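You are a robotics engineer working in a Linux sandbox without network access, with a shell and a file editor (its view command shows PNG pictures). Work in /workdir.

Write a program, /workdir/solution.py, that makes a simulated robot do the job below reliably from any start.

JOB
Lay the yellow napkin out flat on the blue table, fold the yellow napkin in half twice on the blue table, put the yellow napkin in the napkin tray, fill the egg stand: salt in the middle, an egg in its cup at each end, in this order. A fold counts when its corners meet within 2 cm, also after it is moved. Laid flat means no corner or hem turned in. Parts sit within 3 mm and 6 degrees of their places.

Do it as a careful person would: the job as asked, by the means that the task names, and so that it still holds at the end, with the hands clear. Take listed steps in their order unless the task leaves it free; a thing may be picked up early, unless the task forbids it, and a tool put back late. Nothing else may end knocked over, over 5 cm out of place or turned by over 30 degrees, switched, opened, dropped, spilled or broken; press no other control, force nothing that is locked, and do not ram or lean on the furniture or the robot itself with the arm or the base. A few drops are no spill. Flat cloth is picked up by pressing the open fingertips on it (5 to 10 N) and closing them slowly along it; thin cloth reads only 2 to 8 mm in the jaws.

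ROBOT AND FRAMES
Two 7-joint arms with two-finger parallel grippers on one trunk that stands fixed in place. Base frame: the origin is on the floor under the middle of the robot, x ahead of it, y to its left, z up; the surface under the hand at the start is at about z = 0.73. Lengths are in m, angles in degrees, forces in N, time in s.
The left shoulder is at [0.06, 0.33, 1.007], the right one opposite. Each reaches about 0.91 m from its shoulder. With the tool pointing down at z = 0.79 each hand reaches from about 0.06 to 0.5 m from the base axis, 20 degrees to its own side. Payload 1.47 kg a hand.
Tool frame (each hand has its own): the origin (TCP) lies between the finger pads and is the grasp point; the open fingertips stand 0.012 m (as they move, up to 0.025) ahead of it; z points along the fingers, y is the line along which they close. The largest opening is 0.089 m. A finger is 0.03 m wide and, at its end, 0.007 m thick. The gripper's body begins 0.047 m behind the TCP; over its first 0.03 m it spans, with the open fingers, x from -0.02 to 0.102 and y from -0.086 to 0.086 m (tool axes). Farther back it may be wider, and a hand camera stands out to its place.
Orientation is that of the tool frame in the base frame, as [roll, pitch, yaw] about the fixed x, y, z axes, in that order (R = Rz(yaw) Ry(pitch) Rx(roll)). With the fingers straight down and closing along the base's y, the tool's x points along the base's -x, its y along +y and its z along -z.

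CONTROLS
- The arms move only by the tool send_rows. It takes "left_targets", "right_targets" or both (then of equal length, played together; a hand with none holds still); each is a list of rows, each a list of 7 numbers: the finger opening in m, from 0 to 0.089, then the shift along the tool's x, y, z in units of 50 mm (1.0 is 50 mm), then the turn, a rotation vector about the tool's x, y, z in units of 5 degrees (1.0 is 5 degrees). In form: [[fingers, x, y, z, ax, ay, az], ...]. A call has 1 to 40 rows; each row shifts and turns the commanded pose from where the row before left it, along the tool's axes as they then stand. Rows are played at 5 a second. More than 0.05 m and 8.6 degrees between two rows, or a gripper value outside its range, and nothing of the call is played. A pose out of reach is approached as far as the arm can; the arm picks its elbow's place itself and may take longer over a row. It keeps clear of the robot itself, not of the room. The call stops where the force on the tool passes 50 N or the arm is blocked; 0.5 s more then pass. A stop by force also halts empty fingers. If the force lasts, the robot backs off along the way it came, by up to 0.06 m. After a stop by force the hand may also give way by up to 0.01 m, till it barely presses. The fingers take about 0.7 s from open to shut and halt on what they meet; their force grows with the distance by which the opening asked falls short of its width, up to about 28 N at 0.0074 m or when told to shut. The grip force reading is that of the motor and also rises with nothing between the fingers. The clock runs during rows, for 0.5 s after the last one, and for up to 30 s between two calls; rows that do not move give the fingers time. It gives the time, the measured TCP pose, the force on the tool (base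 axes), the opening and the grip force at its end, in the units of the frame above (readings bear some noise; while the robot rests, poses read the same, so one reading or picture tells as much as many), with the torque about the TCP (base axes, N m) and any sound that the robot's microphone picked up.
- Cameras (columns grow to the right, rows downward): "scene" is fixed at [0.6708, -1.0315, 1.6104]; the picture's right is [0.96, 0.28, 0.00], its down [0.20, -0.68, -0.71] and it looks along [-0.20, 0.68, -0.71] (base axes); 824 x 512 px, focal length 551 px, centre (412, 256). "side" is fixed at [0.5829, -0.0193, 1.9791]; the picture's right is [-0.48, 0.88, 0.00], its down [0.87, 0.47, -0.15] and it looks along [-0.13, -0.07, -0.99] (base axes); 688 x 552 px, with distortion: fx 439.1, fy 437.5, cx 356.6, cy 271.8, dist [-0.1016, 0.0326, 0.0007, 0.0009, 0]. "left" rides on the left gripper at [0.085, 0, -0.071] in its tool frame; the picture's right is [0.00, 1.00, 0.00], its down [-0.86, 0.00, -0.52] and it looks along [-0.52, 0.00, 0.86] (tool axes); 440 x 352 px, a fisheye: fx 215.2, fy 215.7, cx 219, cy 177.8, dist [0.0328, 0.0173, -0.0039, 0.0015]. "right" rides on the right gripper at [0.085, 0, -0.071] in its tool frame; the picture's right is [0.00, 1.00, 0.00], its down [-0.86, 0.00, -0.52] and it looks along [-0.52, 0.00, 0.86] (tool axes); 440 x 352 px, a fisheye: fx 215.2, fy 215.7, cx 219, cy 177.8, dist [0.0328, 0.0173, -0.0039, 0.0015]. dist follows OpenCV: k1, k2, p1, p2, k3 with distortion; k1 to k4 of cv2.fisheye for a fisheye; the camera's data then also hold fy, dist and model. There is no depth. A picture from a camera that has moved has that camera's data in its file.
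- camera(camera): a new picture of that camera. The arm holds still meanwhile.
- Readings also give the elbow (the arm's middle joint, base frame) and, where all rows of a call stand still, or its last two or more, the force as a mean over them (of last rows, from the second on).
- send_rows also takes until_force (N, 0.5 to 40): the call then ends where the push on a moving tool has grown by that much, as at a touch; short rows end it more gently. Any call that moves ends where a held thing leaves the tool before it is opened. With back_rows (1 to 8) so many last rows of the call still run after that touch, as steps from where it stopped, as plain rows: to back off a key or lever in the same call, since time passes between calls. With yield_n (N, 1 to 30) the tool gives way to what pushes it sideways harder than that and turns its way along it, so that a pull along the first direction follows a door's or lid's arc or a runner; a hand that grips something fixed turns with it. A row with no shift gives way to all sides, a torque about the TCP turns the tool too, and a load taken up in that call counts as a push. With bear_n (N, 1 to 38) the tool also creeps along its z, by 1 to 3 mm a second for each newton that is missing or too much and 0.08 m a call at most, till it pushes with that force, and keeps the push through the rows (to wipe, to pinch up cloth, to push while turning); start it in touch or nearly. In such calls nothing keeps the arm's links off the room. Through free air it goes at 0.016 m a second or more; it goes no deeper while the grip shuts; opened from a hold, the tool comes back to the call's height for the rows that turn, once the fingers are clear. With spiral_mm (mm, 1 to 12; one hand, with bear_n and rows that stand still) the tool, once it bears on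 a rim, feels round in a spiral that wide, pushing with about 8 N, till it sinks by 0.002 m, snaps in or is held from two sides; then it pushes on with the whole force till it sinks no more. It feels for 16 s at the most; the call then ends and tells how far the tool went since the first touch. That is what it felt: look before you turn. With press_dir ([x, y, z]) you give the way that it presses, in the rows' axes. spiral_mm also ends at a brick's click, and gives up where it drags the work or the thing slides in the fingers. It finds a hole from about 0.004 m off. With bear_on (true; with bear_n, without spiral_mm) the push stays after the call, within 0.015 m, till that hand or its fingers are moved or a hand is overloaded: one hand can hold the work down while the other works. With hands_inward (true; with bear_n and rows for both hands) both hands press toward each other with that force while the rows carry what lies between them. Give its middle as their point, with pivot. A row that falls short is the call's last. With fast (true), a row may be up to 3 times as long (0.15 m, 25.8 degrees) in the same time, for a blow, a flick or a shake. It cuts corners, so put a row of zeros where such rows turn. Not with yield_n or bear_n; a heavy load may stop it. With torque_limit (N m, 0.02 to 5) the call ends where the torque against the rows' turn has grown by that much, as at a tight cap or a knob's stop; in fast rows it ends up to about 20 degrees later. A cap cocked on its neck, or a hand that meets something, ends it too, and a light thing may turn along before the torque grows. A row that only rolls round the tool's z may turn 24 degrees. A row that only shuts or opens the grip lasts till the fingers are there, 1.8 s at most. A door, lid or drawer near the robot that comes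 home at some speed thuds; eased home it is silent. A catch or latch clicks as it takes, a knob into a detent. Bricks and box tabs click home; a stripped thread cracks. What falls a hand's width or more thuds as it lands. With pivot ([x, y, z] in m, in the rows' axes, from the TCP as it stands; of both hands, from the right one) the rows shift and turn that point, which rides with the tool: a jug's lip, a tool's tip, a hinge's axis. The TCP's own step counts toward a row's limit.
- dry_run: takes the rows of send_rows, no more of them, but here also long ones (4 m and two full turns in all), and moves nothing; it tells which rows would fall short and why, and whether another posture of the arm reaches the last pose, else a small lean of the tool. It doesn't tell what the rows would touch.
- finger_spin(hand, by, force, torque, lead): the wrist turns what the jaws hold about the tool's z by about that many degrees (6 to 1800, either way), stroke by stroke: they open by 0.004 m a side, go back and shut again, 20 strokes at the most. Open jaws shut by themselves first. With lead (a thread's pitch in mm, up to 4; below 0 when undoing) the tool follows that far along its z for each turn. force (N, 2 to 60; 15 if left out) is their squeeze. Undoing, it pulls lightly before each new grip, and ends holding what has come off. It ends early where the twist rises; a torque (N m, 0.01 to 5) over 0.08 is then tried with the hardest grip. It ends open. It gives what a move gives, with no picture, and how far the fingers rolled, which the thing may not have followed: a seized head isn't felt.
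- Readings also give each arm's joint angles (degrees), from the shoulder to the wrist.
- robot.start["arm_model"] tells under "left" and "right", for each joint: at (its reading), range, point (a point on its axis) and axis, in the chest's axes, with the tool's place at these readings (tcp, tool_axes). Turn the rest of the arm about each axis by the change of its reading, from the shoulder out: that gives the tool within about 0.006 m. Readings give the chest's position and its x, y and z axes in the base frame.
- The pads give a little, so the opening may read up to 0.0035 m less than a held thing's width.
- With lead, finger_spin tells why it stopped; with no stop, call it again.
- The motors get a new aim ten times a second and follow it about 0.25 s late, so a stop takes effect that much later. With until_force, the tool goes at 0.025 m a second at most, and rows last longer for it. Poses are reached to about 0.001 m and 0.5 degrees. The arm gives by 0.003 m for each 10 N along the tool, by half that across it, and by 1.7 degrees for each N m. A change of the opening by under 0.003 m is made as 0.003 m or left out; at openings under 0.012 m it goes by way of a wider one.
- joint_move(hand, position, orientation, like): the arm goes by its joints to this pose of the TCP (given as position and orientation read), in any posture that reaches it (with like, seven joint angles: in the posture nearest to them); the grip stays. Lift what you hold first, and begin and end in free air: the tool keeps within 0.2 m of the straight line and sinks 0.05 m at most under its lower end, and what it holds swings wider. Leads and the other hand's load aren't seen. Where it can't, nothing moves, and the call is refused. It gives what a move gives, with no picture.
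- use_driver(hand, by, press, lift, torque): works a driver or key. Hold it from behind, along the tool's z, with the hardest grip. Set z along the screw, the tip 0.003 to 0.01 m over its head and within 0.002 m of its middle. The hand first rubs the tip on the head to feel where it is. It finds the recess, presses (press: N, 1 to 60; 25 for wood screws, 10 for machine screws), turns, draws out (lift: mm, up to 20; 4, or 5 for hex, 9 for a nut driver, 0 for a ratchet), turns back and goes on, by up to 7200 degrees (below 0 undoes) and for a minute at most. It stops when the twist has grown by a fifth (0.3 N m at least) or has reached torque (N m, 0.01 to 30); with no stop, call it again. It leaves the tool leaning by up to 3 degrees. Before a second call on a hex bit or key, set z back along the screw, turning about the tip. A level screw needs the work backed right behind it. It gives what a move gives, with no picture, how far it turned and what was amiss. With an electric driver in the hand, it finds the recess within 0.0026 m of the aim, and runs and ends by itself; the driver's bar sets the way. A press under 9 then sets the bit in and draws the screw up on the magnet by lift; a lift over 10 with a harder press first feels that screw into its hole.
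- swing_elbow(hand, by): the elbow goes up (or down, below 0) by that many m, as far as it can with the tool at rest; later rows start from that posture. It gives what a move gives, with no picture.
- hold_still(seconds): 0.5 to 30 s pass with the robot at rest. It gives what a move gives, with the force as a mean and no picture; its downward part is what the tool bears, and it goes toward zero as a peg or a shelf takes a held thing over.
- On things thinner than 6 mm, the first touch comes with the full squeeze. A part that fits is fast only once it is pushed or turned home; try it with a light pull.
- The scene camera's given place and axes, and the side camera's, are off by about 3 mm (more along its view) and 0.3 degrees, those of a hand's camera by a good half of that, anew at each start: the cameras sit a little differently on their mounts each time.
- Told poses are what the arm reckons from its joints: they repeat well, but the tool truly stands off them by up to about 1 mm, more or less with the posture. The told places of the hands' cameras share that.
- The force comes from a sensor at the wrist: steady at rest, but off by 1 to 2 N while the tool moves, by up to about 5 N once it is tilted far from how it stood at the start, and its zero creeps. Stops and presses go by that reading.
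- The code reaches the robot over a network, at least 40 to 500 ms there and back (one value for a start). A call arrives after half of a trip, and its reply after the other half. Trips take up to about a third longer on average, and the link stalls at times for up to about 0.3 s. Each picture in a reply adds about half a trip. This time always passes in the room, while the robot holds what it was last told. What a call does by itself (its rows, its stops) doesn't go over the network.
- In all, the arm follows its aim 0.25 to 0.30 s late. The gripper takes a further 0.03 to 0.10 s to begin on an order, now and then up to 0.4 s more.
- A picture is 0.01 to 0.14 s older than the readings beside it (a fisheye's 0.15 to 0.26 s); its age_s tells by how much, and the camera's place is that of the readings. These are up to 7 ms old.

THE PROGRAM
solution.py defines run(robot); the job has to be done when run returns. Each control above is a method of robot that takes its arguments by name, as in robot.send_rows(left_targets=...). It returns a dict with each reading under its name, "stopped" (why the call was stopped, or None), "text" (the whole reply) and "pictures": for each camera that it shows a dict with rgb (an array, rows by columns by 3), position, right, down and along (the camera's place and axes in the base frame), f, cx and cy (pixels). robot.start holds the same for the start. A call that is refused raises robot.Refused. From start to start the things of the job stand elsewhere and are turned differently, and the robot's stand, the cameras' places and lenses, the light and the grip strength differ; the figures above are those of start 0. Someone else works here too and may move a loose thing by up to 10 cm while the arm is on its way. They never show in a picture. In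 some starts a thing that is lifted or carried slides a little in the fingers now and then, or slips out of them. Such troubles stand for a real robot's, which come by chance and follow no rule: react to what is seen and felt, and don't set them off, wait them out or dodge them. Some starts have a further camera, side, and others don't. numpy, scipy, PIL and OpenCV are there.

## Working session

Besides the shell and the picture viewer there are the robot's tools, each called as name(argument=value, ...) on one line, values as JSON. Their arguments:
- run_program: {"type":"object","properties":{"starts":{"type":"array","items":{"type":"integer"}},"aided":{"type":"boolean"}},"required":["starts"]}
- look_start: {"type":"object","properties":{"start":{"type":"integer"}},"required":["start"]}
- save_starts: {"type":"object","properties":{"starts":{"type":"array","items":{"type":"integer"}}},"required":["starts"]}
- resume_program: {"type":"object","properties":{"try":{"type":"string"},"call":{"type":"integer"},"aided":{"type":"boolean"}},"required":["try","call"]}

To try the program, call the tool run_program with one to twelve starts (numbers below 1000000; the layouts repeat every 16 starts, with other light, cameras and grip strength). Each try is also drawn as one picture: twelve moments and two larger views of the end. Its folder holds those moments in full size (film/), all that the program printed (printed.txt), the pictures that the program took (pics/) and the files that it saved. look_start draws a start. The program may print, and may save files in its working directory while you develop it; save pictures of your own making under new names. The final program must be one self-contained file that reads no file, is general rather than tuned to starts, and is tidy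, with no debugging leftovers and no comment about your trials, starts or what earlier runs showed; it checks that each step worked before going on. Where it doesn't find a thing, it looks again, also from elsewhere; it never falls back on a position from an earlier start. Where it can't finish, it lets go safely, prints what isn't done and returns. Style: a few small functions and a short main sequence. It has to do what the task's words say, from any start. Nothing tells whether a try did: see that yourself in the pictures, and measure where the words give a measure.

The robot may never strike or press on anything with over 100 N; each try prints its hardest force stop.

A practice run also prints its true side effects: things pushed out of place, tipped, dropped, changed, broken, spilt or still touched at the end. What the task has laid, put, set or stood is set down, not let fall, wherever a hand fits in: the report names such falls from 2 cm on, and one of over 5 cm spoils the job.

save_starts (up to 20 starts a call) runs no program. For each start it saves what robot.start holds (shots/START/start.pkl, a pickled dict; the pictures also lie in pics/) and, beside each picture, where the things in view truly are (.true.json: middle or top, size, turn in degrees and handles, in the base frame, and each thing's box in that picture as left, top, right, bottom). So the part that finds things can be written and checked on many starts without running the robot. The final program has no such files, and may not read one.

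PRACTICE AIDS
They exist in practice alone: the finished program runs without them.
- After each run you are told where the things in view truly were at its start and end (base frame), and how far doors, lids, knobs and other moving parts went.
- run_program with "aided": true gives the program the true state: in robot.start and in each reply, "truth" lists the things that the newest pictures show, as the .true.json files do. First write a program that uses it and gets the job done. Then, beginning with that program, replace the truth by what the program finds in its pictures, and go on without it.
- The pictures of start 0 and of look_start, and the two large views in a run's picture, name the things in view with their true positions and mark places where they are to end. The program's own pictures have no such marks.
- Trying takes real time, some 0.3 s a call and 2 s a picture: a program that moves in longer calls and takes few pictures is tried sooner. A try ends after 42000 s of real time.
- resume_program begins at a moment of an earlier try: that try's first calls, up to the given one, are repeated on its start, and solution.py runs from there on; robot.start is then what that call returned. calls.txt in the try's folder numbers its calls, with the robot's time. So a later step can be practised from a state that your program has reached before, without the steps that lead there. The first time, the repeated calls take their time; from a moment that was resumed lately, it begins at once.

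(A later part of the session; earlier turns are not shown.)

```bash
cd /workdir; python3 dev/trace.py 054 | cut -c1-100; python3 - <<'E'
import glob,cv2,numpy as np,os
T=[]
for s,v in (('147',15),('152',52),('152',68),('154',10),('156',11),('156',38),('159',26),('159',44),('155',46),('144',11),('149',7),('155',9)):
    d='runs/058_start'+s
    f=[f for f in sorted(glob.glob(d+'/shot_*_afterright.png')) if int(os.path.basename(f)[5:7])>v][0]
    im=cv2.imread(f)[130:440,130:470].copy(); cv2.putText(im,f'{s} v{v}',(5,25),0,.7,(255,255,255),2); T.append(im)
cv2.imwrite('v/m.jpg',np.vstack([np.hstack(T[i:i+4]) for i in range(0,len(T),4)]),[1,88])
E
```

```text
112 v14 b6  11/2  12/21 10/15  6/4  |1 ( -4  -9   2)( 11   0  25) |2 ( -9   4   3)(-17  -2   9) 327
114 v09 b3   6/0   5/0   7/0  22/19 |1 (  2   5   9)(  4   4  -1) |2 (  4  -2   4)( -2  -2  14) |Q (
115 v06 b2   3/0   1/0   4/13  4/7  |1 (  7  -6   2)( 14  -2   2) |2 ( -7  -7   2)( -1  -5   2) |Q (
115 v23 b6   3/0   2/5   3/17 10/1  |1 (  2   9  -1)(  2  -3   7) |2 (  8  -5  -3)( -8  -3  14) |Q (
116 v14 b6   3/0  13/16  2/0   4/0  |1 ( -1  -1   0)(  7  -1   3) |2 (  0   1   0)( -6  -8   7) |Q (
118 v09 b3   5/0   2/0   3/0   0/0  |1 (  5  -1   1)(  4   9   0) 332
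118 v17 b7   7/11  2/0   4/0   4/0  |1 (  8 -14  13)(  7   0   0) |2 (-10  -9  10)(  1  -6   1) |Q (
120 v07 b3   2/0   5/0   9/0   3/2  |1 ( -1   0   0)( 10  -4  -4) |2 (  0   1   1)(  1  -6   3) |Q (
120 v21 b7   5/2   8/2  10/13 21/18 |1 (  0  -2  11)(  7   9   2) |2 ( -2   0   7)(  1  -8  11) |Q (
121 v09 b4   5/10  4/0   4/0  13/0  |1 ( -1   6   1)(  5  11 -12) |2 (  7   3   2)(  4 -14  10) |Q (
121 v26 b9   8/11  9/7   8/15  2/9  |1 (  3 -12   4)(  4   1  19) 333
122 v15 b8   4/0   6/0  29/0  13/14 |1 ( 11  -9   6)(-15 -16  -4) |2 ( -9 -12   4)(-13  18  -6) 156
124 v10 b3   4/0   5/0   7/0   6/0  |1 (  0  -2   1)(  8  -1   2) |2 ( -4   3   1)( -3 -10   9) |Q (
126 v10 b4  14/11  3/0   8/7   8/8  |1 ( -2  -1  -1)(  2  -4   0) |2 ( -1   3  -1)( -8   4   2) |Q (
127 v10 b4   5/3  16/0   5/0   3/0  |1 (  5  -4   1)(  9  -1  -2) |2 ( -4  -6   2)( -2  -9   2) |Q (
```

View /workdir/v/m.jpg

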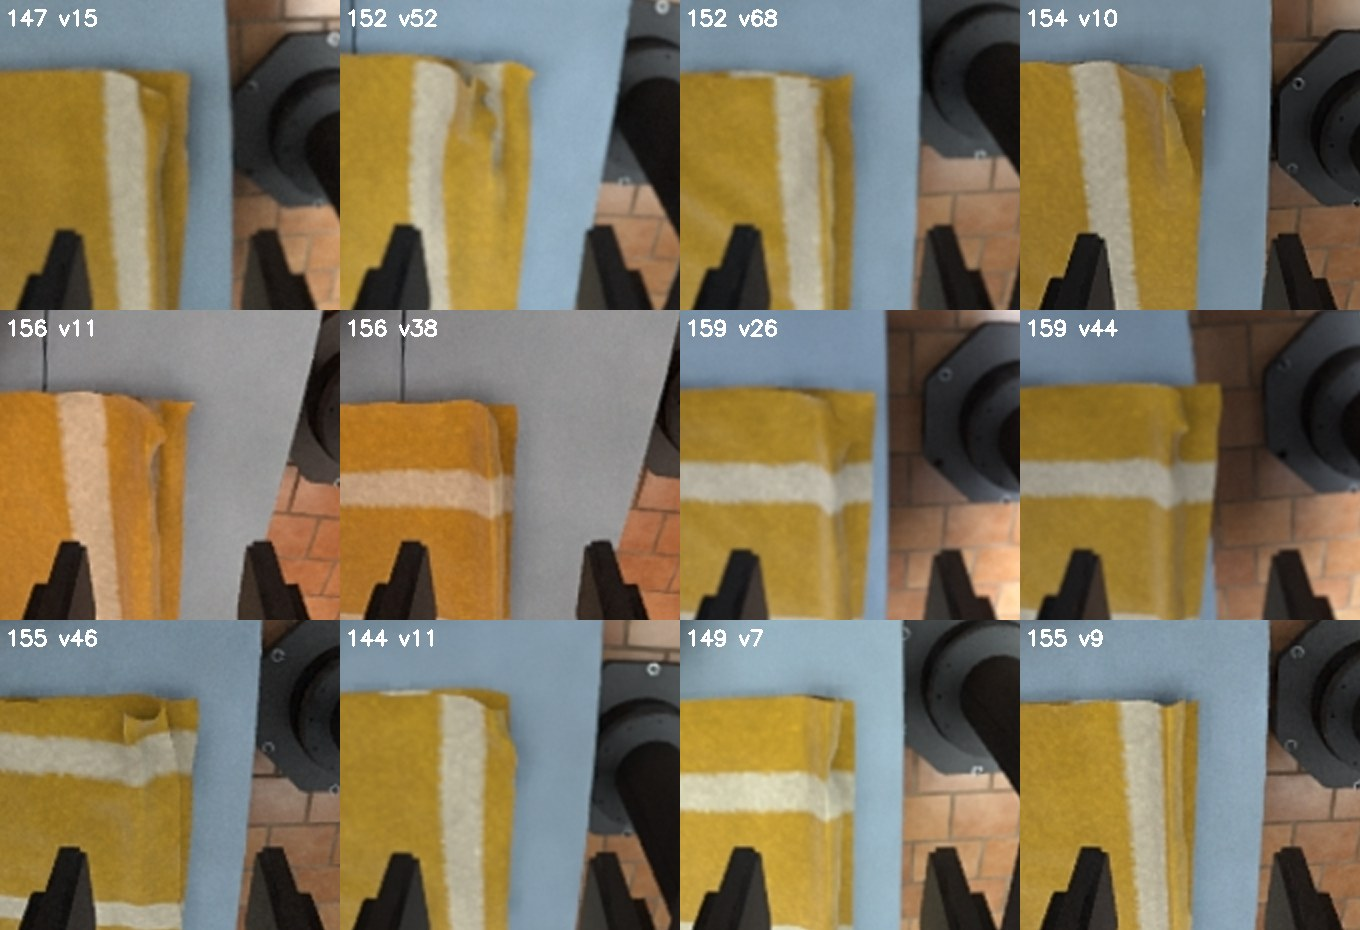

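```bash
cd /workdir; ls; ls src bak | head -80; wc -l src/*.py; cat build.sh; cat x.sh
```

```text
bak
build.sh
dev
exp
mont.py
pics
plot_layouts.py
runs
shots
solution.py
src
start0
v
x.sh
bak:
007
007b
008
009
010
013
014
025
030
030b
031
035
037
040
048
052
053
057
058

src:
a_head.py
b_arms.py
c_vision.py
d_things.py
e_place.py
f_napkin.py
g_cloth.py
h_fold.py
y_debug.py
z_main.py
    51 src/a_head.py
   137 src/b_arms.py
   101 src/c_vision.py
   215 src/d_things.py
   364 src/e_place.py
   176 src/f_napkin.py
   322 src/g_cloth.py
   473 src/h_fold.py
   138 src/y_debug.py
    32 src/z_main.py
  2009 total
cd /workdir; cat src/[a-z]_*.py > solution.py; python3 -c "import solution"
cat src/[a-y]_*.py "$@" > solution.py; python3 -c "import solution"
```

```bash
cd /workdir; cat src/a_head.py src/b_arms.py
```

```text
"""Lays out, folds and stows the napkin, then fills the egg stand."""
import collections
import contextlib
import itertools

import cv2
import numpy as np
from scipy import ndimage, optimize, spatial, stats
from scipy.spatial.transform import Rotation

HANDS = ('left', 'right')
SIDE = {'left': 1, 'right': -1}
TABLE = 0.73
OPEN = 0.089
TIPS = 0.026            # from the TCP to the tips of nearly shut fingers
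CLOTH = 0.33            # the napkin's side
UP = np.array([0.0, 0.0, 1.0])


class Failed(Exception):
    """A step that cannot be finished."""


def unit(v):
    return np.asarray(v, float) / max(np.linalg.norm(v), 1e-9)


def heading(degrees):
    return np.array([np.cos(np.radians(degrees)), np.sin(np.radians(degrees))])


def bearing(v):
    return np.degrees(np.arctan2(v[1], v[0]))


def wrapped(degrees):
    return (degrees + 180) % 360 - 180


def at(xy, z):
    return np.array([xy[0], xy[1], z])


def best(choices):
    """The (merit, choice) pair with the most merit."""
    return max(choices, key=lambda pair: pair[0])


def turn(axis, degrees):
    return Rotation.from_rotvec(unit(axis) * np.radians(degrees)).as_matrix()


# ---------------------------------------------------------------- arms

def down(yaw):
    """Fingers down; at yaw 0 they close along y and the camera is on the robot's side."""
    return turn(UP, yaw) @ np.diag([-1.0, 1.0, -1.0])


def from_shoulder(hand, p):
    return np.asarray(p) - [0.06, 0.33 * SIDE[hand], 1.007]


def in_reach(hand, p, axes):
    pointing = axes[..., 2]
    v = from_shoulder(hand, p) - 0.247 * pointing
    return np.hypot((v * pointing).sum(-1), np.linalg.norm(np.cross(v, pointing), axis=-1) - 0.076) < 0.622


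def reaching(hand, p, yaw):
    """Fingers down, and leaning outward no more than the reach demands."""
    v = from_shoulder(hand, p)
    choices = Rotation.from_rotvec(np.outer(np.radians(range(0, 80, 2)), unit([v[1], -v[0], 0]))).as_matrix() @ down(yaw)
    return choices[np.argmax(np.r_[in_reach(hand, p, choices)[:-1], True])]


def wrist_allows(hand, xy, yaw):
    """Whether the wrist's last joint keeps off its ends with the hand at this place and yaw."""
    return abs(SIDE[hand] * (yaw - bearing(from_shoulder(hand, at(xy, 0)))) - 180) < 173


def pack(hand, p, axes, opening):
    """A pose as numbers to interpolate: position, lean (a rotation vector), the wrist's yaw, opening."""
    axis = np.cross(-UP, axes[:, 2])
    lean = unit(axis) * np.arctan2(np.linalg.norm(axis), -axes[2, 2])
    yaw = bearing(-(Rotation.from_rotvec(-lean).as_matrix() @ axes)[:, 0])
    return np.r_[p, lean, np.radians(SIDE[hand] * ((SIDE[hand] * yaw + 20) % 360 - 20)), opening]


def unpack(v):
    return v[:3], Rotation.from_rotvec(v[3:6]).as_matrix() @ down(np.degrees(v[6])), v[7]


def hand_points(p, axes, opening):
    """Points on the fingers, body and camera of a hand in this pose."""
    fingers = [(x, side * (opening / 2 + out), z) for x in (-0.015, 0, 0.015) for side in (-1, 1)
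               for out, z in ((0.007, TIPS), (0.015, 0), (0.03, -0.025), (0.042, -0.047))]
    body = [(x, y, z) for x in (-0.035, 0, 0.035) for y in np.linspace(-0.06, 0.06, 5) for z in (-0.085, -0.115)]
    camera = [(x, y, z) for x, z in ((0.07, -0.06), (0.102, -0.047), (0.11, -0.085)) for y in (-0.025, 0, 0.025)]
    return p + np.array(fingers + body + camera) @ axes.T


class Arms:
    """Moves the hands along straight lines in the base frame and keeps the last readings."""

    def __init__(self, robot):
        self.robot = robot
        self.state = dict(robot.start)
        self.grip = {h: min(OPEN, self.state[h + '_width']) for h in HANDS}
        self.lens_offset = {h: np.zeros(3) for h in HANDS}
        self.hue = {}

    def position(self, hand):
        return np.array(self.state[hand + '_position'], float)

    def axes(self, hand):
        return Rotation.from_euler('xyz', self.state[hand + '_orientation'], degrees=True).as_matrix()

    def width(self, hand):
        return self.state[hand + '_width']

    def picture(self, hand):
        self.state.update(self.robot.camera(camera=hand))
        pic = self.state['pictures'][hand]
        return dict(pic, position=pic['position'] + self.axes(hand) @ self.lens_offset[hand],
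                    hue=self.hue.setdefault(hand, table_hue(pic)))

    def rows(self, legs, step, swing):
        now = {h: (self.position(h), self.axes(h), self.grip[h]) for h in HANDS if any(h in leg for leg in legs)}
        rows = {h: [] for h in now}
        for leg in legs:
            goal = {h: tuple(old if new is None else new for old, new in
                             itertools.zip_longest(now[h], leg.get(h, ()))) for h in now}
            ends = {h: (pack(h, *now[h]), pack(h, *goal[h])) for h in now}
            count = max([leg.get('rows', 1)] + [int(np.ceil(max(
                np.linalg.norm((b - a)[:3]) / leg.get('step', step),
                np.degrees(np.hypot(np.linalg.norm((b - a)[3:6]) * 1.3, (b - a)[6] * 1.05)) / swing))) for a, b in ends.values()])
            for h, (a, b) in ends.items():
                for p, axes, opening in map(unpack, np.linspace(a, b, count + 1)[1:]):
                    last_p, last_axes, _ = now[h]
                    twist = Rotation.from_matrix(last_axes.T @ axes).as_rotvec(degrees=True)
                    rows[h].append(np.r_[np.clip(opening, 0, OPEN), last_axes.T @ (p - last_p) / 0.05, twist / 5].tolist())
                    now[h] = (p, axes, opening)
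        return rows, {h: pose[0] for h, pose in now.items()}

    def move(self, *legs, step=0.048, **options):
        """Each leg maps hands to (position, axes, opening); None keeps a value. Returns what cut the move short."""
        rows, goals = self.rows(legs, step, 22 if options.get('fast') else 8)
        for i in range(0, len(next(iter(rows.values()))), 40):
            part = {h: r[i:i + 40] for h, r in rows.items()}
            self.state.update(self.robot.send_rows(**{h + '_targets': r for h, r in part.items()}, **options))
            if self.state['stopped']:
                log('STOP', self.state['stopped'])
                return self.state['stopped']
            self.grip.update({h: r[-1][0] for h, r in part.items()})
        if any(np.linalg.norm(self.position(h) - goal) > 0.015 for h, goal in goals.items()):
            log('SHORT', {h: np.round(self.position(h) - goal, 3).tolist() for h, goal in goals.items()}, repr([l for l in self.state['text'].split('\n') if 'short' in l]))
            return 'out of reach'

    def travel(self, *legs):
        """A quick move through free air that comes to rest after each leg."""
        return self.move(*(part for leg in legs for part in (leg, {})), {}, step=0.09, fast=True)

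    def can(self, *legs, step=0.09):
        rows, _ = self.rows(legs, step, 22)
        text = self.robot.dry_run(**{h + '_targets': r[:40] for h, r in rows.items()})['text']
        if 'fall short' in text:
            log('CANNOT', text)
        return 'fall short' not in text

    def swing_elbow(self, hand, by):
        with contextlib.suppress(self.robot.Refused):
            self.state.update(self.robot.swing_elbow(hand=hand, by=by))

    def settle(self, poses):
        """Takes empty hands to these poses high over the table, by the joints if an arm has wound itself up."""
        self.travel(poses)
        for hand in [*poses] * 2:
            p, axes, _ = poses[hand]
            inward = -SIDE[hand] * bearing(from_shoulder(hand, p))
            like = [inward, 0, 0, 110, 0, 70, inward - 180 + SIDE[hand] * np.degrees(pack(hand, p, axes, 0)[6])]
            strain = np.abs(np.subtract(self.state[hand + '_joint angles'], like))[[0, 2, 3, 6]].max()
            if strain > 85 or np.linalg.norm(self.position(hand) - p) > 0.015:
                log('WOUND', hand, np.round(self.state[hand + '_joint angles']), np.round(like), self.position(hand) - p)
                with contextlib.suppress(self.robot.Refused):
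                    angles = Rotation.from_matrix(axes).as_euler('xyz', degrees=True)
                    self.state.update(self.robot.joint_move(hand=hand, position=list(p), orientation=list(angles), like=like))
                    log('UNWOUND', hand, np.round(self.state[hand + '_joint angles']))
```

```bash
cd /workdir; cat src/h_fold.py | head -420
```

```text
# ---------------------------------------------------------------- sliding and folding

QUARTER = (CLOTH / 2 + 0.005,) * 2
OVERHANG = 0.029                        # of the napkin's end beyond the table's edge, to be taken by its faces
SAG = 0.008                             # slack that keeps the hands from pulling against each other
DEPTHS = np.array([0.036, 0.021])       # of the left and right fingertips under that end


def swept(corners, goal, spin, bow=np.zeros(2)):
    """The places that these points pass as their middle goes to the goal, bowing aside, and they turn about it."""
    middle = corners.mean(0)
    return np.array([middle + share * (goal - middle) + np.sin(np.pi * share) * bow + (corners - middle) @ turn(UP, share * spin)[:2, :2].T
                     for share in np.linspace(0, 1, 7)])


def room_along(table, stages):
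    return table.room(np.concatenate([resample(stage, 60) for stage in stages])).min()


def push(arms, table, spots, yaws, opening, floor=0.0):
    """Presses on the napkin and takes it along, each hand through its spots and yaws; False if the arms cannot."""
    def pose(stage, height):
        return {h: tips_at(xy[stage], height, reaching(h, at(xy[stage], TABLE + TIPS + height), yaws[h][stage]), opening) for h, xy in spots.items()}
    path = [pose(stage, floor) for stage in range(7)]
    if not all(is_clear(table, leg) for leg in path) or not arms.can(pose(0, 0.12), *path[::2]):
        return False
    if arms.travel(pose(0, 0.12)) or not bear_down(arms, path[0], 4):
        return False
    sunk = {h: UP * (arms.position(h)[2] - path[0][h][0][2]) for h in spots}
    arms.move(*({h: (p + sunk[h], axes) for h, (p, axes, _) in leg.items()} for leg in path[1:]), step=0.015, bear_n=4)
    arms.move({'step': 0.015, **{h: (arms.position(h) + UP * 0.03,) for h in spots}}, {h: (arms.position(h) + UP * 0.11,) for h in spots})
    truth(arms, 'slid')
    return True


def slide(arms, table, outline, way, centre, spins):
    """Brings the napkin to this centre with both hands and turns it by one of the spins; gives that spin."""
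    corners = outline.facing(-way)
    shift = (centre - corners.mean(0)) @ way
    for spin in spins:
        goal = centre + (max(0, table.front + 0.02 - swept(corners, centre, spin)[-1, :, 0].min()), 0)
        routes = [swept(corners, goal, spin, bow) for bow in sorted(np.mgrid[-0.09:0.04:0.03, -0.04:0.05:0.02].reshape(2, -1).T, key=np.linalg.norm)]
        stages = max(routes, key=lambda route: min(0.012, room_along(table, route), route[..., 0].min() - table.front))
        depths = (0.6, 0.4) if spin < -30 else (0.7 if shift > 0 else 0.2,) * 2
        spots = {h: np.array([(1 - depth) * side, (1 - depth) * (1 - side), depth * (1 - side), depth * side]) @ stages
                 for h, depth, side in zip(HANDS, depths, (0.88, 0.12))}
        log('SLIDE', spin, goal - corners.mean(0))
        if push(arms, table, spots, {h: 180 * SIDE[h] + spin * np.linspace(-0.5, 0.5, 7) for h in HANDS}, 0.012):
            return spin
    raise Failed('there is no room to slide the napkin')


def choose_lane(table, patch, width, yaws):
    """The point on the table's front edge and the yaw from which a strip of this width has the most room."""
    def merit(lane):
        y, yaw = lane
        strip = box((table.front, y) + 0.12 * heading(yaw), (0.24, width), yaw)
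        return min(0.025, table.room(resample(strip, 80)).min()) - 0.05 * abs(y - patch.centre[1]) - 0.0003 * abs(yaw)
    y, yaw = max(itertools.product(patch.centre[1] + np.linspace(-0.05, 0.05, 21), yaws), key=merit)
    return np.array([table.front, y]), yaw


class Hem(Bar):
    """Two pinches, with the cameras outward, near the ends of one hem."""
    hang, trail = CLOTH - HEM_BITE, 0.234

    def __init__(self, grips, inset):
        super().__init__(grips)
        self.insets = np.array([inset, inset])

    def landing(self, lower, yaw):
        """Poses that let the held corners down on these two and leave them."""
        end = lower.mean(0) + 0.0195 * heading(yaw) - 0.0015 * heading(yaw + 90)
        return self.laying(end, yaw - 1.7, -heading(yaw), ((0.02, 0.017),), LOOSEN, 0.013)


class Clamps:
    """Both hands, pointing down and inward from the sides, with the napkin's overhanging end between their pads."""
    hands, yaw, hang, trail, insets = HANDS, 0.0, 0.32, 0.214, DEPTHS + 0.005

    def __init__(self, front, sides, pitches):
        tips = sides - DEPTHS * (1, -1)
        self.front, self.pitches = front, dict(zip(HANDS, pitches))
        self.middle, self.span = np.array([front - 0.02, tips.mean()]), tips[0] - tips[1] - 0.02

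    def hand_pose(self, hand, middle, height, yaw, opening, out):
        """A hand with the tip of its lower pad so high and so far out; it leans back when it is high in front of the table."""
        lean = 40 * ramp(self.front - middle[0], -0.04, 0.03) * ramp(height, 0.05, 0.15)
        pitch = self.pitches[hand] - 10 * (hand == 'left' and out < 0.06) * ramp(height, -0.012, 0.006)
        axes = turn(UP, yaw) @ turn((0, 1, 0), lean) @ turn((SIDE[hand], 0, 0), pitch - 90) @ down(180)
        tip = at(middle + SIDE[hand] * (self.span / 2 + out) * heading(yaw + 90), TABLE + height)
        return tip - (TIPS - 0.014 * (opening / OPEN) ** 3) * axes[:, 2] + SIDE[hand] * opening / 2 * axes[:, 1], axes, opening

    def pose(self, middle, height, yaw, opening=0.0, out=0.0):
        return {h: self.hand_pose(h, middle, height, yaw, opening, out) for h in HANDS}

    def taking(self):
        """Poses that bring the lower fingers down beside the end, one after the other in under it, and shut the upper ones on it."""
        beside, rising = (0.02, 0.05, 0.055), (-0.008, 0.045, 0.01)
        stages = ((beside, (-0.044, 0.08, 0.06), (-0.044, 0.085, 0.018), rising, rising),
                  (beside, (-0.026, 0.056, 0.04), (-0.026, 0.056, 0.04), (-0.026, 0.056, 0.015), rising))
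        low = [{h: self.hand_pose(h, self.middle - (back, 0), height, 0, opening, out)
                for h, back, (height, opening, out) in zip(HANDS, (0.005, 0.009), pair)} for pair in zip(*stages)]
        return [self.pose(self.middle + (0.02, 0), 0.09, 0, 0.05, 0.06), *low, *(self.pose(self.middle, 0.007, 0, opening) for opening in (0.035, 0))]

    def lifted(self):
        return self.pose(self.middle + (0.008, 0), 0.045, 0)

    def landing(self, lower, yaw):
        """Poses that let the held corners down on these two, going by the open side, and leave them."""
        end = lower[0] - (self.span / 2 + 0.041) * heading(yaw + 90) + 0.006 * heading(yaw)
        stages = (0.04, 0.03, 0, 0), (0.015, 0.018, 0, 0), (0, 0.016, 0, 0), (0, 0.016, 0.02, 0), (0, 0.018, 0.02, 0.03), (0, 0.035, 0.02, 0.052), (0, 0.12, 0.02, 0.052)
        return [self.pose(end + ahead * heading(yaw), height, yaw, opening, out) for ahead, height, opening, out in stages]


def doubling(bar, edge, yaw, out):
    """Where the free end comes to lie, and the poses that hang it so far out over the table's edge, drag it there and turn back."""
    way, skew = heading(yaw), bar.span / 2 * abs(np.sin(np.radians(yaw)))
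    end, start = edge + (0.03 + skew) * way, edge - (out + skew) * way
    forth = [(start, bar.hang + 0.01), (start, 0.18 if out > 0 else bar.hang), (end + 0.02 * way, 0.15 if out > 0 else bar.hang - 0.04)]
    back = [(end + ahead * way, height) for ahead, height in ((bar.trail, 0.13), (0.165, 0.125), (0.12, 0.1), (0.08, 0.068))]
    return end, [bar.pose(xy, height, yaw) for xy, height in forth + back]


def lower_corners(bar, end, yaw):
    return end + np.outer((bar.span / 2 + bar.insets) * (1, -1), heading(yaw + 90))


def near_corners(arms, table, expected, way):
    """Both near corners, each seen by the hand beside it; one that is not seen is placed by the other."""
    seen = [near_corner(arms, table, h, xy, way) for h, xy in zip(HANDS, expected)]
    log('corners', *seen, 'expected', np.array(expected))
    shifts = [xy - place for xy, place in zip(seen, expected) if xy is not None]
    return expected + np.array(shifts) if shifts else None


def double(arms, table, bar, over, edge, yaw, out):
    """Hangs the napkin from the bar, lays its lower half down and the upper half back on it, corner on corner."""
    start = doubling(bar, edge, yaw, out)[1][0]
    arms.move(*lifting(bar, over, edge, yaw, bar.hang)[:-1], start, step=0.04)
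    truth(arms, 'hung')
    log('hung', *(arms.state[h + '_force'] for h in HANDS))
    posture(arms, 'hung')
    if isinstance(bar, Hem):
        stretch(arms, bar, np.mean([p + TIPS * axes[:, 2] for p, axes, _ in start.values()], 0)[:2], bar.hang + 0.01, yaw, bar.span + 0.025)
    end, legs = doubling(bar, edge, yaw, out)
    arms.move(*legs, {'rows': 2}, step=0.035)
    lower = near_corners(arms, table, lower_corners(bar, end, yaw), heading(yaw))
    truth(arms, 'look')
    lower = lower_corners(bar, end, yaw) if lower is None else lower
    lay(arms, bar.landing(lower, np.clip(bearing(lower[0] - lower[1]) - 90, yaw - 8, yaw + 8)))
    truth(arms, 'released')
    shot(arms, 'left', 'afterleft'), shot(arms, 'right', 'afterright')


def hem_between(table, corners, inset):
    """The pinches for the hem between these two corners, the left one first; None if the hands have no room there."""
    along = unit(corners[1] - corners[0])
    sites = [Site(0, xy + SIDE[h] * inset * along, normal(along), 1.0, 1.0) for h, xy in zip(HANDS, corners)]
    grips = [grip for h, site in zip(HANDS, sites) for _, grip in grips_at(table, h, site, HEM_BITE) if abs(grip.yaw) > 200]
    return Hem(grips, inset) if len(grips) == 2 else None


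def plan_first_fold(arms, table, outline, corners, edge, yaw):
    """The pinches and the distance in front of the table with which the arms can fold from this hem; None if they cannot."""
    for inset, out in itertools.product((0.018, 0.025), (0.04, 0.02, -0.02)):
        bar = hem_between(table, corners, inset)
        if bar:
            end, legs = doubling(bar, edge, yaw, out)
            if bar.can(arms, table, lifting(bar, outline.middle, edge, yaw, bar.hang) + legs + bar.landing(lower_corners(bar, end, yaw), yaw)):
                return bar, out


def fold_first(arms, table, patch, outline):
    """Folds the flat napkin in half, with its crease on the far side, or else slides it to where the hands get at its near hem."""
    corners, lane = outline.facing(-patch.away), choose_lane(table, patch, CLOTH, range(-12, 13, 4))
    plan = plan_first_fold(arms, table, outline, corners, *lane)
    if not plan or not approach(arms, patch, plan[0]):
        skew = wrapped(bearing(corners[0] + corners[3] - corners[1] - corners[2]) - 90 - patch.yaw)
        slide(arms, table, outline, patch.away, patch.point(0.01, 0), [-skew, 0])
        return
    bar, out = plan
    seen = near_corners(arms, table, corners[:2], heading(bar.yaw))
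    if seen is not None and np.abs(seen - corners[:2]).max() < 0.03:
        bar = hem_between(table, seen, bar.insets[0]) or bar
        mark(outline, bar)
        log('FOLD out', out, 'lane', *lane, 'span', bar.span)
        truth(arms, 'before')
        if not pinch(arms, bar):
            double(arms, table, bar, outline.middle, *lane, out)


def front_edge(view, rough):
    """The x of the table's front edge, from a view whose camera stood behind it; the blue's blur reaches a little beyond it."""
    near = np.abs(view.xy[:, 0, 0] - rough) < 0.02
    blue = np.exp(view.light - view.yellow)[near]
    bare = (np.abs(view.red + view.yellow)[near][-6:].max(0) < 0.16) & (blue[-6:].min(0) > 0.6)
    if near.sum() < 35 or bare.sum() < 100:
        return rough
    return view.xy[near, 0, 0][ndimage.gaussian_filter1d(np.diff(blue[:, bare].mean(1)), 1.5).argmax()] + 0.0035


def straightened(outline):
    """The corners of the half-folded napkin, the near left one first, as they would be if its near end did not droop."""
    corners = outline.facing(-heading(0))
    return np.r_[corners[:1:-1] - (CLOTH + 0.004) * unit(corners[2:].sum(0) - corners[:2].sum(0)), corners[2:]]


def overhang(arms, table, patch, corners):
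    """Slides the half-folded napkin square to the table's front edge, till its near end hangs over."""
    edge, _ = choose_lane(table, patch, CLOTH - 0.03, [0])
    spin = 90 - bearing(corners[0] + corners[3] - corners[1] - corners[2])
    turned = swept(corners, corners.mean(0), spin)[-1]
    stages = swept(corners, corners.mean(0) + edge - (OVERHANG + turned[0, 0], turned[:2, 1].mean()), spin)
    log('OVERHANG', spin, edge, stages[0])
    for depth in (0.28, 0.45):
        spots = {h: np.array([(1 - depth) * side, (1 - depth) * (1 - side), depth * (1 - side), depth * side]) @ stages for h, side in zip(HANDS, (0.88, 0.12))}
        if push(arms, table, spots, {h: 270 * SIDE[h] + spin * np.linspace(-0.5, 0.5, 7) for h in HANDS}, 0.012):
            return
    raise Failed("there is no room to slide the napkin over the table's edge")


def poise(arms, bar):
    """Brings the clamps over the napkin's end and swings the elbows till the arms can take it; False if they cannot."""
    above, *legs = bar.taking()
    if arms.travel(above):
        return False
    arms.swing_elbow('left', 0.3)
    for by in (-0.06, -0.06, 0.3):
        posture(arms, 'above')
        if arms.can(*legs, bar.lifted(), step=0.012):
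            return True
        arms.swing_elbow('right', by)
    return arms.can(*legs, bar.lifted(), step=0.012)


def plan_second_fold(arms, table, sides):
    """The flattest clamps, and the distance in front of the table, with which the arms can fold between these sides."""
    for pitches in ((48, 55), (48, 62), (48, 48), (55, 55), (55, 62), (62, 66)):
        bar = Clamps(table.front, sides, pitches)
        if all(is_clear(table, {h: leg[h]}) for leg in bar.taking() for h in HANDS) and poise(arms, bar):
            for out in (0.08, 0.06, 0.045, 0.03):
                end, legs = doubling(bar, bar.middle + (0.02, 0), 0, out)
                legs += bar.landing(lower_corners(bar, end, 0), 0)[2::3]
                if all(is_clear(table, {h: leg[h]}) for leg in legs for h in HANDS) and arms.can(*bar.taking(), *legs):
                    return bar, out
    raise Failed("there is no room to take the napkin at the table's edge")


def fold_second(arms, table, patch, outline):
    """Folds the half-folded napkin, whose crease is on the right, again, or else slides it to where its end can be taken."""
    corners = straightened(outline)
    log('over', table.front - corners[:2, 0])
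    if (np.abs(table.front - OVERHANG - corners[:2, 0]) > (0.007, 0.012)).any():
        return overhang(arms, table, patch, corners)
    across = outline.rim[np.abs(outline.rim[:, 0] - table.front - 0.015) < 0.01, 1]
    bar, out = plan_second_fold(arms, table, np.array([across.max() - 0.002, across.min() + 0.002]))
    log('FOLD out', out, bar.pitches, bar.middle, 'span', bar.span)
    above, beside, below, under, *rising, raised, shut = bar.taking()
    truth(arms, 'before')
    if not is_unmoved(arms, 'left', outline, corners[0] + (0.06, 0)):
        return
    stopped = arms.move(beside) or arms.move(below, under, step=0.006, until_force=15)
    posture(arms, 'under')
    log('under', *(arms.state[h + '_force'] for h in HANDS))
    stopped = stopped or arms.move(*rising, raised, {**shut, 'rows': 6}, {'rows': 1}, step=0.008)
    truth(arms, 'shut')
    log('shut', *(arms.state[h + '_force'] for h in HANDS))
    if stopped or len(holding(arms, HANDS)) < 2:
        arms.move(*[raised] * (not stopped), beside, above, step=0.02)
    else:
        bar.span -= SAG
        arms.move(bar.lifted(), step=0.015)
        log('lift', *(arms.state[h + '_force'] for h in HANDS))
        peek(arms, HANDS, 'lift')
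        double(arms, table, bar, bar.middle + (0.08, 0), bar.middle + (0.02, 0), 0, out)


def fold_in_half(arms, table, patch, outline, fold, folds):
    """Works at a fold till the napkin's outline is no longer that of so many folds; gives its outline then."""
    for attempt in range(5):
        table.front = front_edge(outline.view, table.front)
        fold(arms, table, patch, outline)
        outline = view_napkin(arms, table, patch.centre)
        if outline.misfit(folds) > 0.03:
            break
    return outline


def fold_twice(arms, table, patch, outline):
    """Folds the flat napkin toward the robot, turns its crease to the right and folds it again; gives its outline then."""
    outline = fold_in_half(arms, table, patch, outline, fold_first, 0)
    log('HALF', outline.misfit(1), outline.sides, outline.blunt)
    if outline.misfit(1) > 0.015:
        return outline
    slide(arms, table, outline, patch.away, patch.centre, (-85, -75, -60))
    return fold_in_half(arms, table, patch, view_napkin(arms, table, patch.centre), fold_second, 1)


def shake_out(arms, table, patch, outline):
    """Opens a badly folded napkin by lifting its top layer alone, which a light pinch inside the near left corner takes."""
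    for attempt in range(3):
        corner = outline.nearest(outline.middle + (-0.3, 0.3))
        inside = corner + 0.04 * unit(outline.middle - corner)
        sites = [Site(0, inside - 0.015 * way, way, 0.0, 0.0) for way in CIRCLE[::15]]
        choices = [(-cost, Bar([grip], patch.yaw), False) for site in sites for h in HANDS for cost, grip in grips_at(table, h, site, 0.026)]
        spread(arms, table, patch, outline, *choose_bar(arms, table, patch, outline, choices, False), force=4)
        outline = view_napkin(arms, table, patch.centre)
        log('UNFOLD', outline.misfit(1), outline.misfit(2))
        if min(outline.misfit(1), outline.misfit(2)) > 0.035:
            break
    return outline


def stagger(arms, outline):
    """How far inside the folded napkin's open corner, seen closely, the edges of its upper layers show."""
    corner, right, _, left = outline.facing(-heading(0))
    arms.travel({'right': aside('right', outline.middle), 'left': (at(corner + (-0.07, 0), 0.95), down(180))})
    view = Overhead(look_down(arms, corner + (0.01, 0), height=0.81), corner, 0.055, TABLE + 0.005, 0.0005)
    arms.travel({'left': (at(arms.position('left'), 0.95),)}, {'left': aside('left', outline.middle)})
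    inward = (view.xy - corner) @ np.c_[unit(right - corner), unit(left - corner)]
    cloth = morph((view.red + view.yellow > 0.25) & (np.abs(inward - 0.01).max(-1) < 0.025), cv2.MORPH_ERODE, 4)
    shade, stripe = (np.stack(np.gradient(ndimage.gaussian_filter(plane, 1.3))) for plane in (view.light, view.yellow))
    sudden = np.linalg.norm(shade - ndimage.median_filter(shade, (1, 15, 15)), axis=0)
    edges = cloth & (sudden - 0.5 * ndimage.maximum_filter(np.linalg.norm(stripe, axis=0), 3) > 0.01)
    note_close(arms, view, edges)
    return np.sort((inward[edges] - inward[cloth].min(0)).min(-1))[-40] + 0.002 if edges.sum() > 40 else 0.0


def fold_napkin(arms, table, patch):
    """Lays the napkin flat and folds it twice, anew while the folds are not true; gives its outline."""
    outline = view_napkin(arms, table, patch.centre)
    for attempt, slack in enumerate((0.0155, 0.0165, 0.018, 0.021, 0.025)):
        try:
            if attempt and min(outline.misfit(1), outline.misfit(2)) < 0.035:
                outline = shake_out(arms, table, patch, outline)
            outline = fold_twice(arms, table, patch, lay_flat(arms, table, patch, outline))
        except Failed as error:
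            print(f'Starting on the napkin again: {error}')
            withdraw(arms, table)
            outline = view_napkin(arms, table, patch.centre)
        log('QUARTER', outline.misfit(2), outline.sides, outline.blunt)
        flaw = outline.misfit(2) + 0.7 * stagger(arms, outline) if outline.misfit(2) < 0.03 else 1  # debug
        log('FLAW', flaw, slack)
        if flaw < slack:
            return outline
        if arms.state['time'] > 1100: break  # debug
    raise Failed('the napkin is not folded neatly')


# ---------------------------------------------------------------- stowing

TRAY_FLOOR = 0.233
TOW_BITE = 0.04
TRAIL = 0.135           # from the towing fingers to the part of the napkin that drags


def nudge(arms, table, outline, yaw, goal, spin, floor=0.0):
    """Slides and turns the folded napkin, whose closed corner points along this yaw, with the right hand alone."""
    middle = outline.corners.mean(0)
    spots = swept(middle + np.outer((-0.015, 0.015), heading(yaw)), goal, spin)[:, 0]
    yaws = (yaw + spin / 2 + 90) % 180 - 270 + spin * np.linspace(-0.5, 0.5, 7)
    log('NUDGE', goal - middle, spin)
    return push(arms, table, {'right': spots}, {'right': yaws}, 0.055, floor)


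def closed_corner(outline, yaw):
    """The folded napkin's corner that points about along this yaw, and the yaw of its diagonal."""
    corners = outline.corners
    corner = corners[np.argmax(corners @ heading(yaw))]
    return corner, yaw + wrapped(bearing(corner - corners.mean(0)) - yaw)


def entries(tray):
    """The yaws at which the napkin may be towed into the tray, each with its cost."""
    return [(wrapped(tray.yaw + 45 + 90 * k) + askew, abs(askew) * 2) for k in range(4) for askew in range(-18, 19, 6)]


def line_up(arms, table, outline, yaw):
    """Slides the folded napkin to where a nearly straight tow leads into the tray; gives its yaw there."""
    tray, middle, choices = table.one('tray'), outline.corners.mean(0), []
    for (entry, cost), bend, distance in itertools.product(entries(tray), range(-40, 41, 10), (0.3, 0.33, 0.36)):
        goal, spin = tray.xy - distance * heading(entry + bend * 0.6), wrapped(entry + bend - yaw)
        cost += abs(bend) + 0.1 * abs(spin) + 50 * np.linalg.norm(goal - middle) + 500 * max(0, goal[0] - 0.62)
        choices.append((cost, goal, spin))

    def has_room(choice):
        _, goal, spin = choice
        stages = swept(box(middle, QUARTER, yaw + 45), goal, spin)
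        return stages[-1, :, 0].min() > table.front + 0.01 and table.room(goal + 0.12 * heading(yaw + spin)) > 0.025 and room_along(table, stages[1:]) > 0.005
    for cost, goal, spin in itertools.islice(filter(has_room, sorted(choices, key=lambda choice: choice[0])), 8):
        log('LINE', cost, goal)
        if nudge(arms, table, outline, yaw, goal, spin):
            return yaw + spin
    return yaw


def towing(start, yaw, end, entry):
    """The fingers' places and the napkin's yaws as it is towed on a smooth curve from the start to the end."""
    t, a, b = np.linspace(0, 1, 21)[:, None], start - TRAIL * heading(yaw), end - TRAIL * heading(entry)
    third = np.linalg.norm(b - a) / 3
    trail = (1 - t) ** 3 * a + 3 * t * (1 - t) * ((1 - t) * (a + third * heading(yaw)) + t * (b - third * heading(entry))) + t ** 3 * b
    yaws = yaw + wrapped(bearing(np.gradient(trail, axis=0, edge_order=2).T) - yaw)
    return trail + TRAIL * heading(yaws).T, yaws


def tow(arms, table, patch, outline, yaw):
    """Raises the folded napkin by the corner from which all its layers hang and tows it over the tray's rim; gives its yaw then."""
    (corner, yaw), tray = closed_corner(outline, yaw), table.one('tray')
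    site, choices = Site(0, outline.nearest(corner), -heading(yaw), 1.0, 1.0), []
    for entry, cost in entries(tray):
        path, yaws = towing(site.xy + TOW_BITE * site.inward, yaw, tray.xy + (0.126 - TOW_BITE) * heading(entry), entry)
        choices += [(cost + np.abs(np.diff(yaws)).sum(), path, yaws, Bar([grip], yaw)) for _, grip in grips_at(table, 'right', site, TOW_BITE)]
    for cost, path, yaws, bar in sorted(choices, key=lambda choice: choice[0])[:16]:
        gone = np.r_[0, np.cumsum(np.linalg.norm(np.diff(path, axis=0), axis=1))]
        heights = np.minimum(0.09, np.minimum(0.03 + 1.5 * gone, 0.013 + 0.9 * (gone[-1] - gone)))
        legs = [bar.pose(*stage) for stage in zip(path[1:-1], heights[1:], yaws[1:])] + bar.laying(path[-1], yaws[-1], heading(yaws[-1]), (), LOOSEN, 0.008)
        if all(map(bar.can_turn, yaws, path)) and bar.can(arms, table, legs[:-5:2] + legs[-5:]):
```

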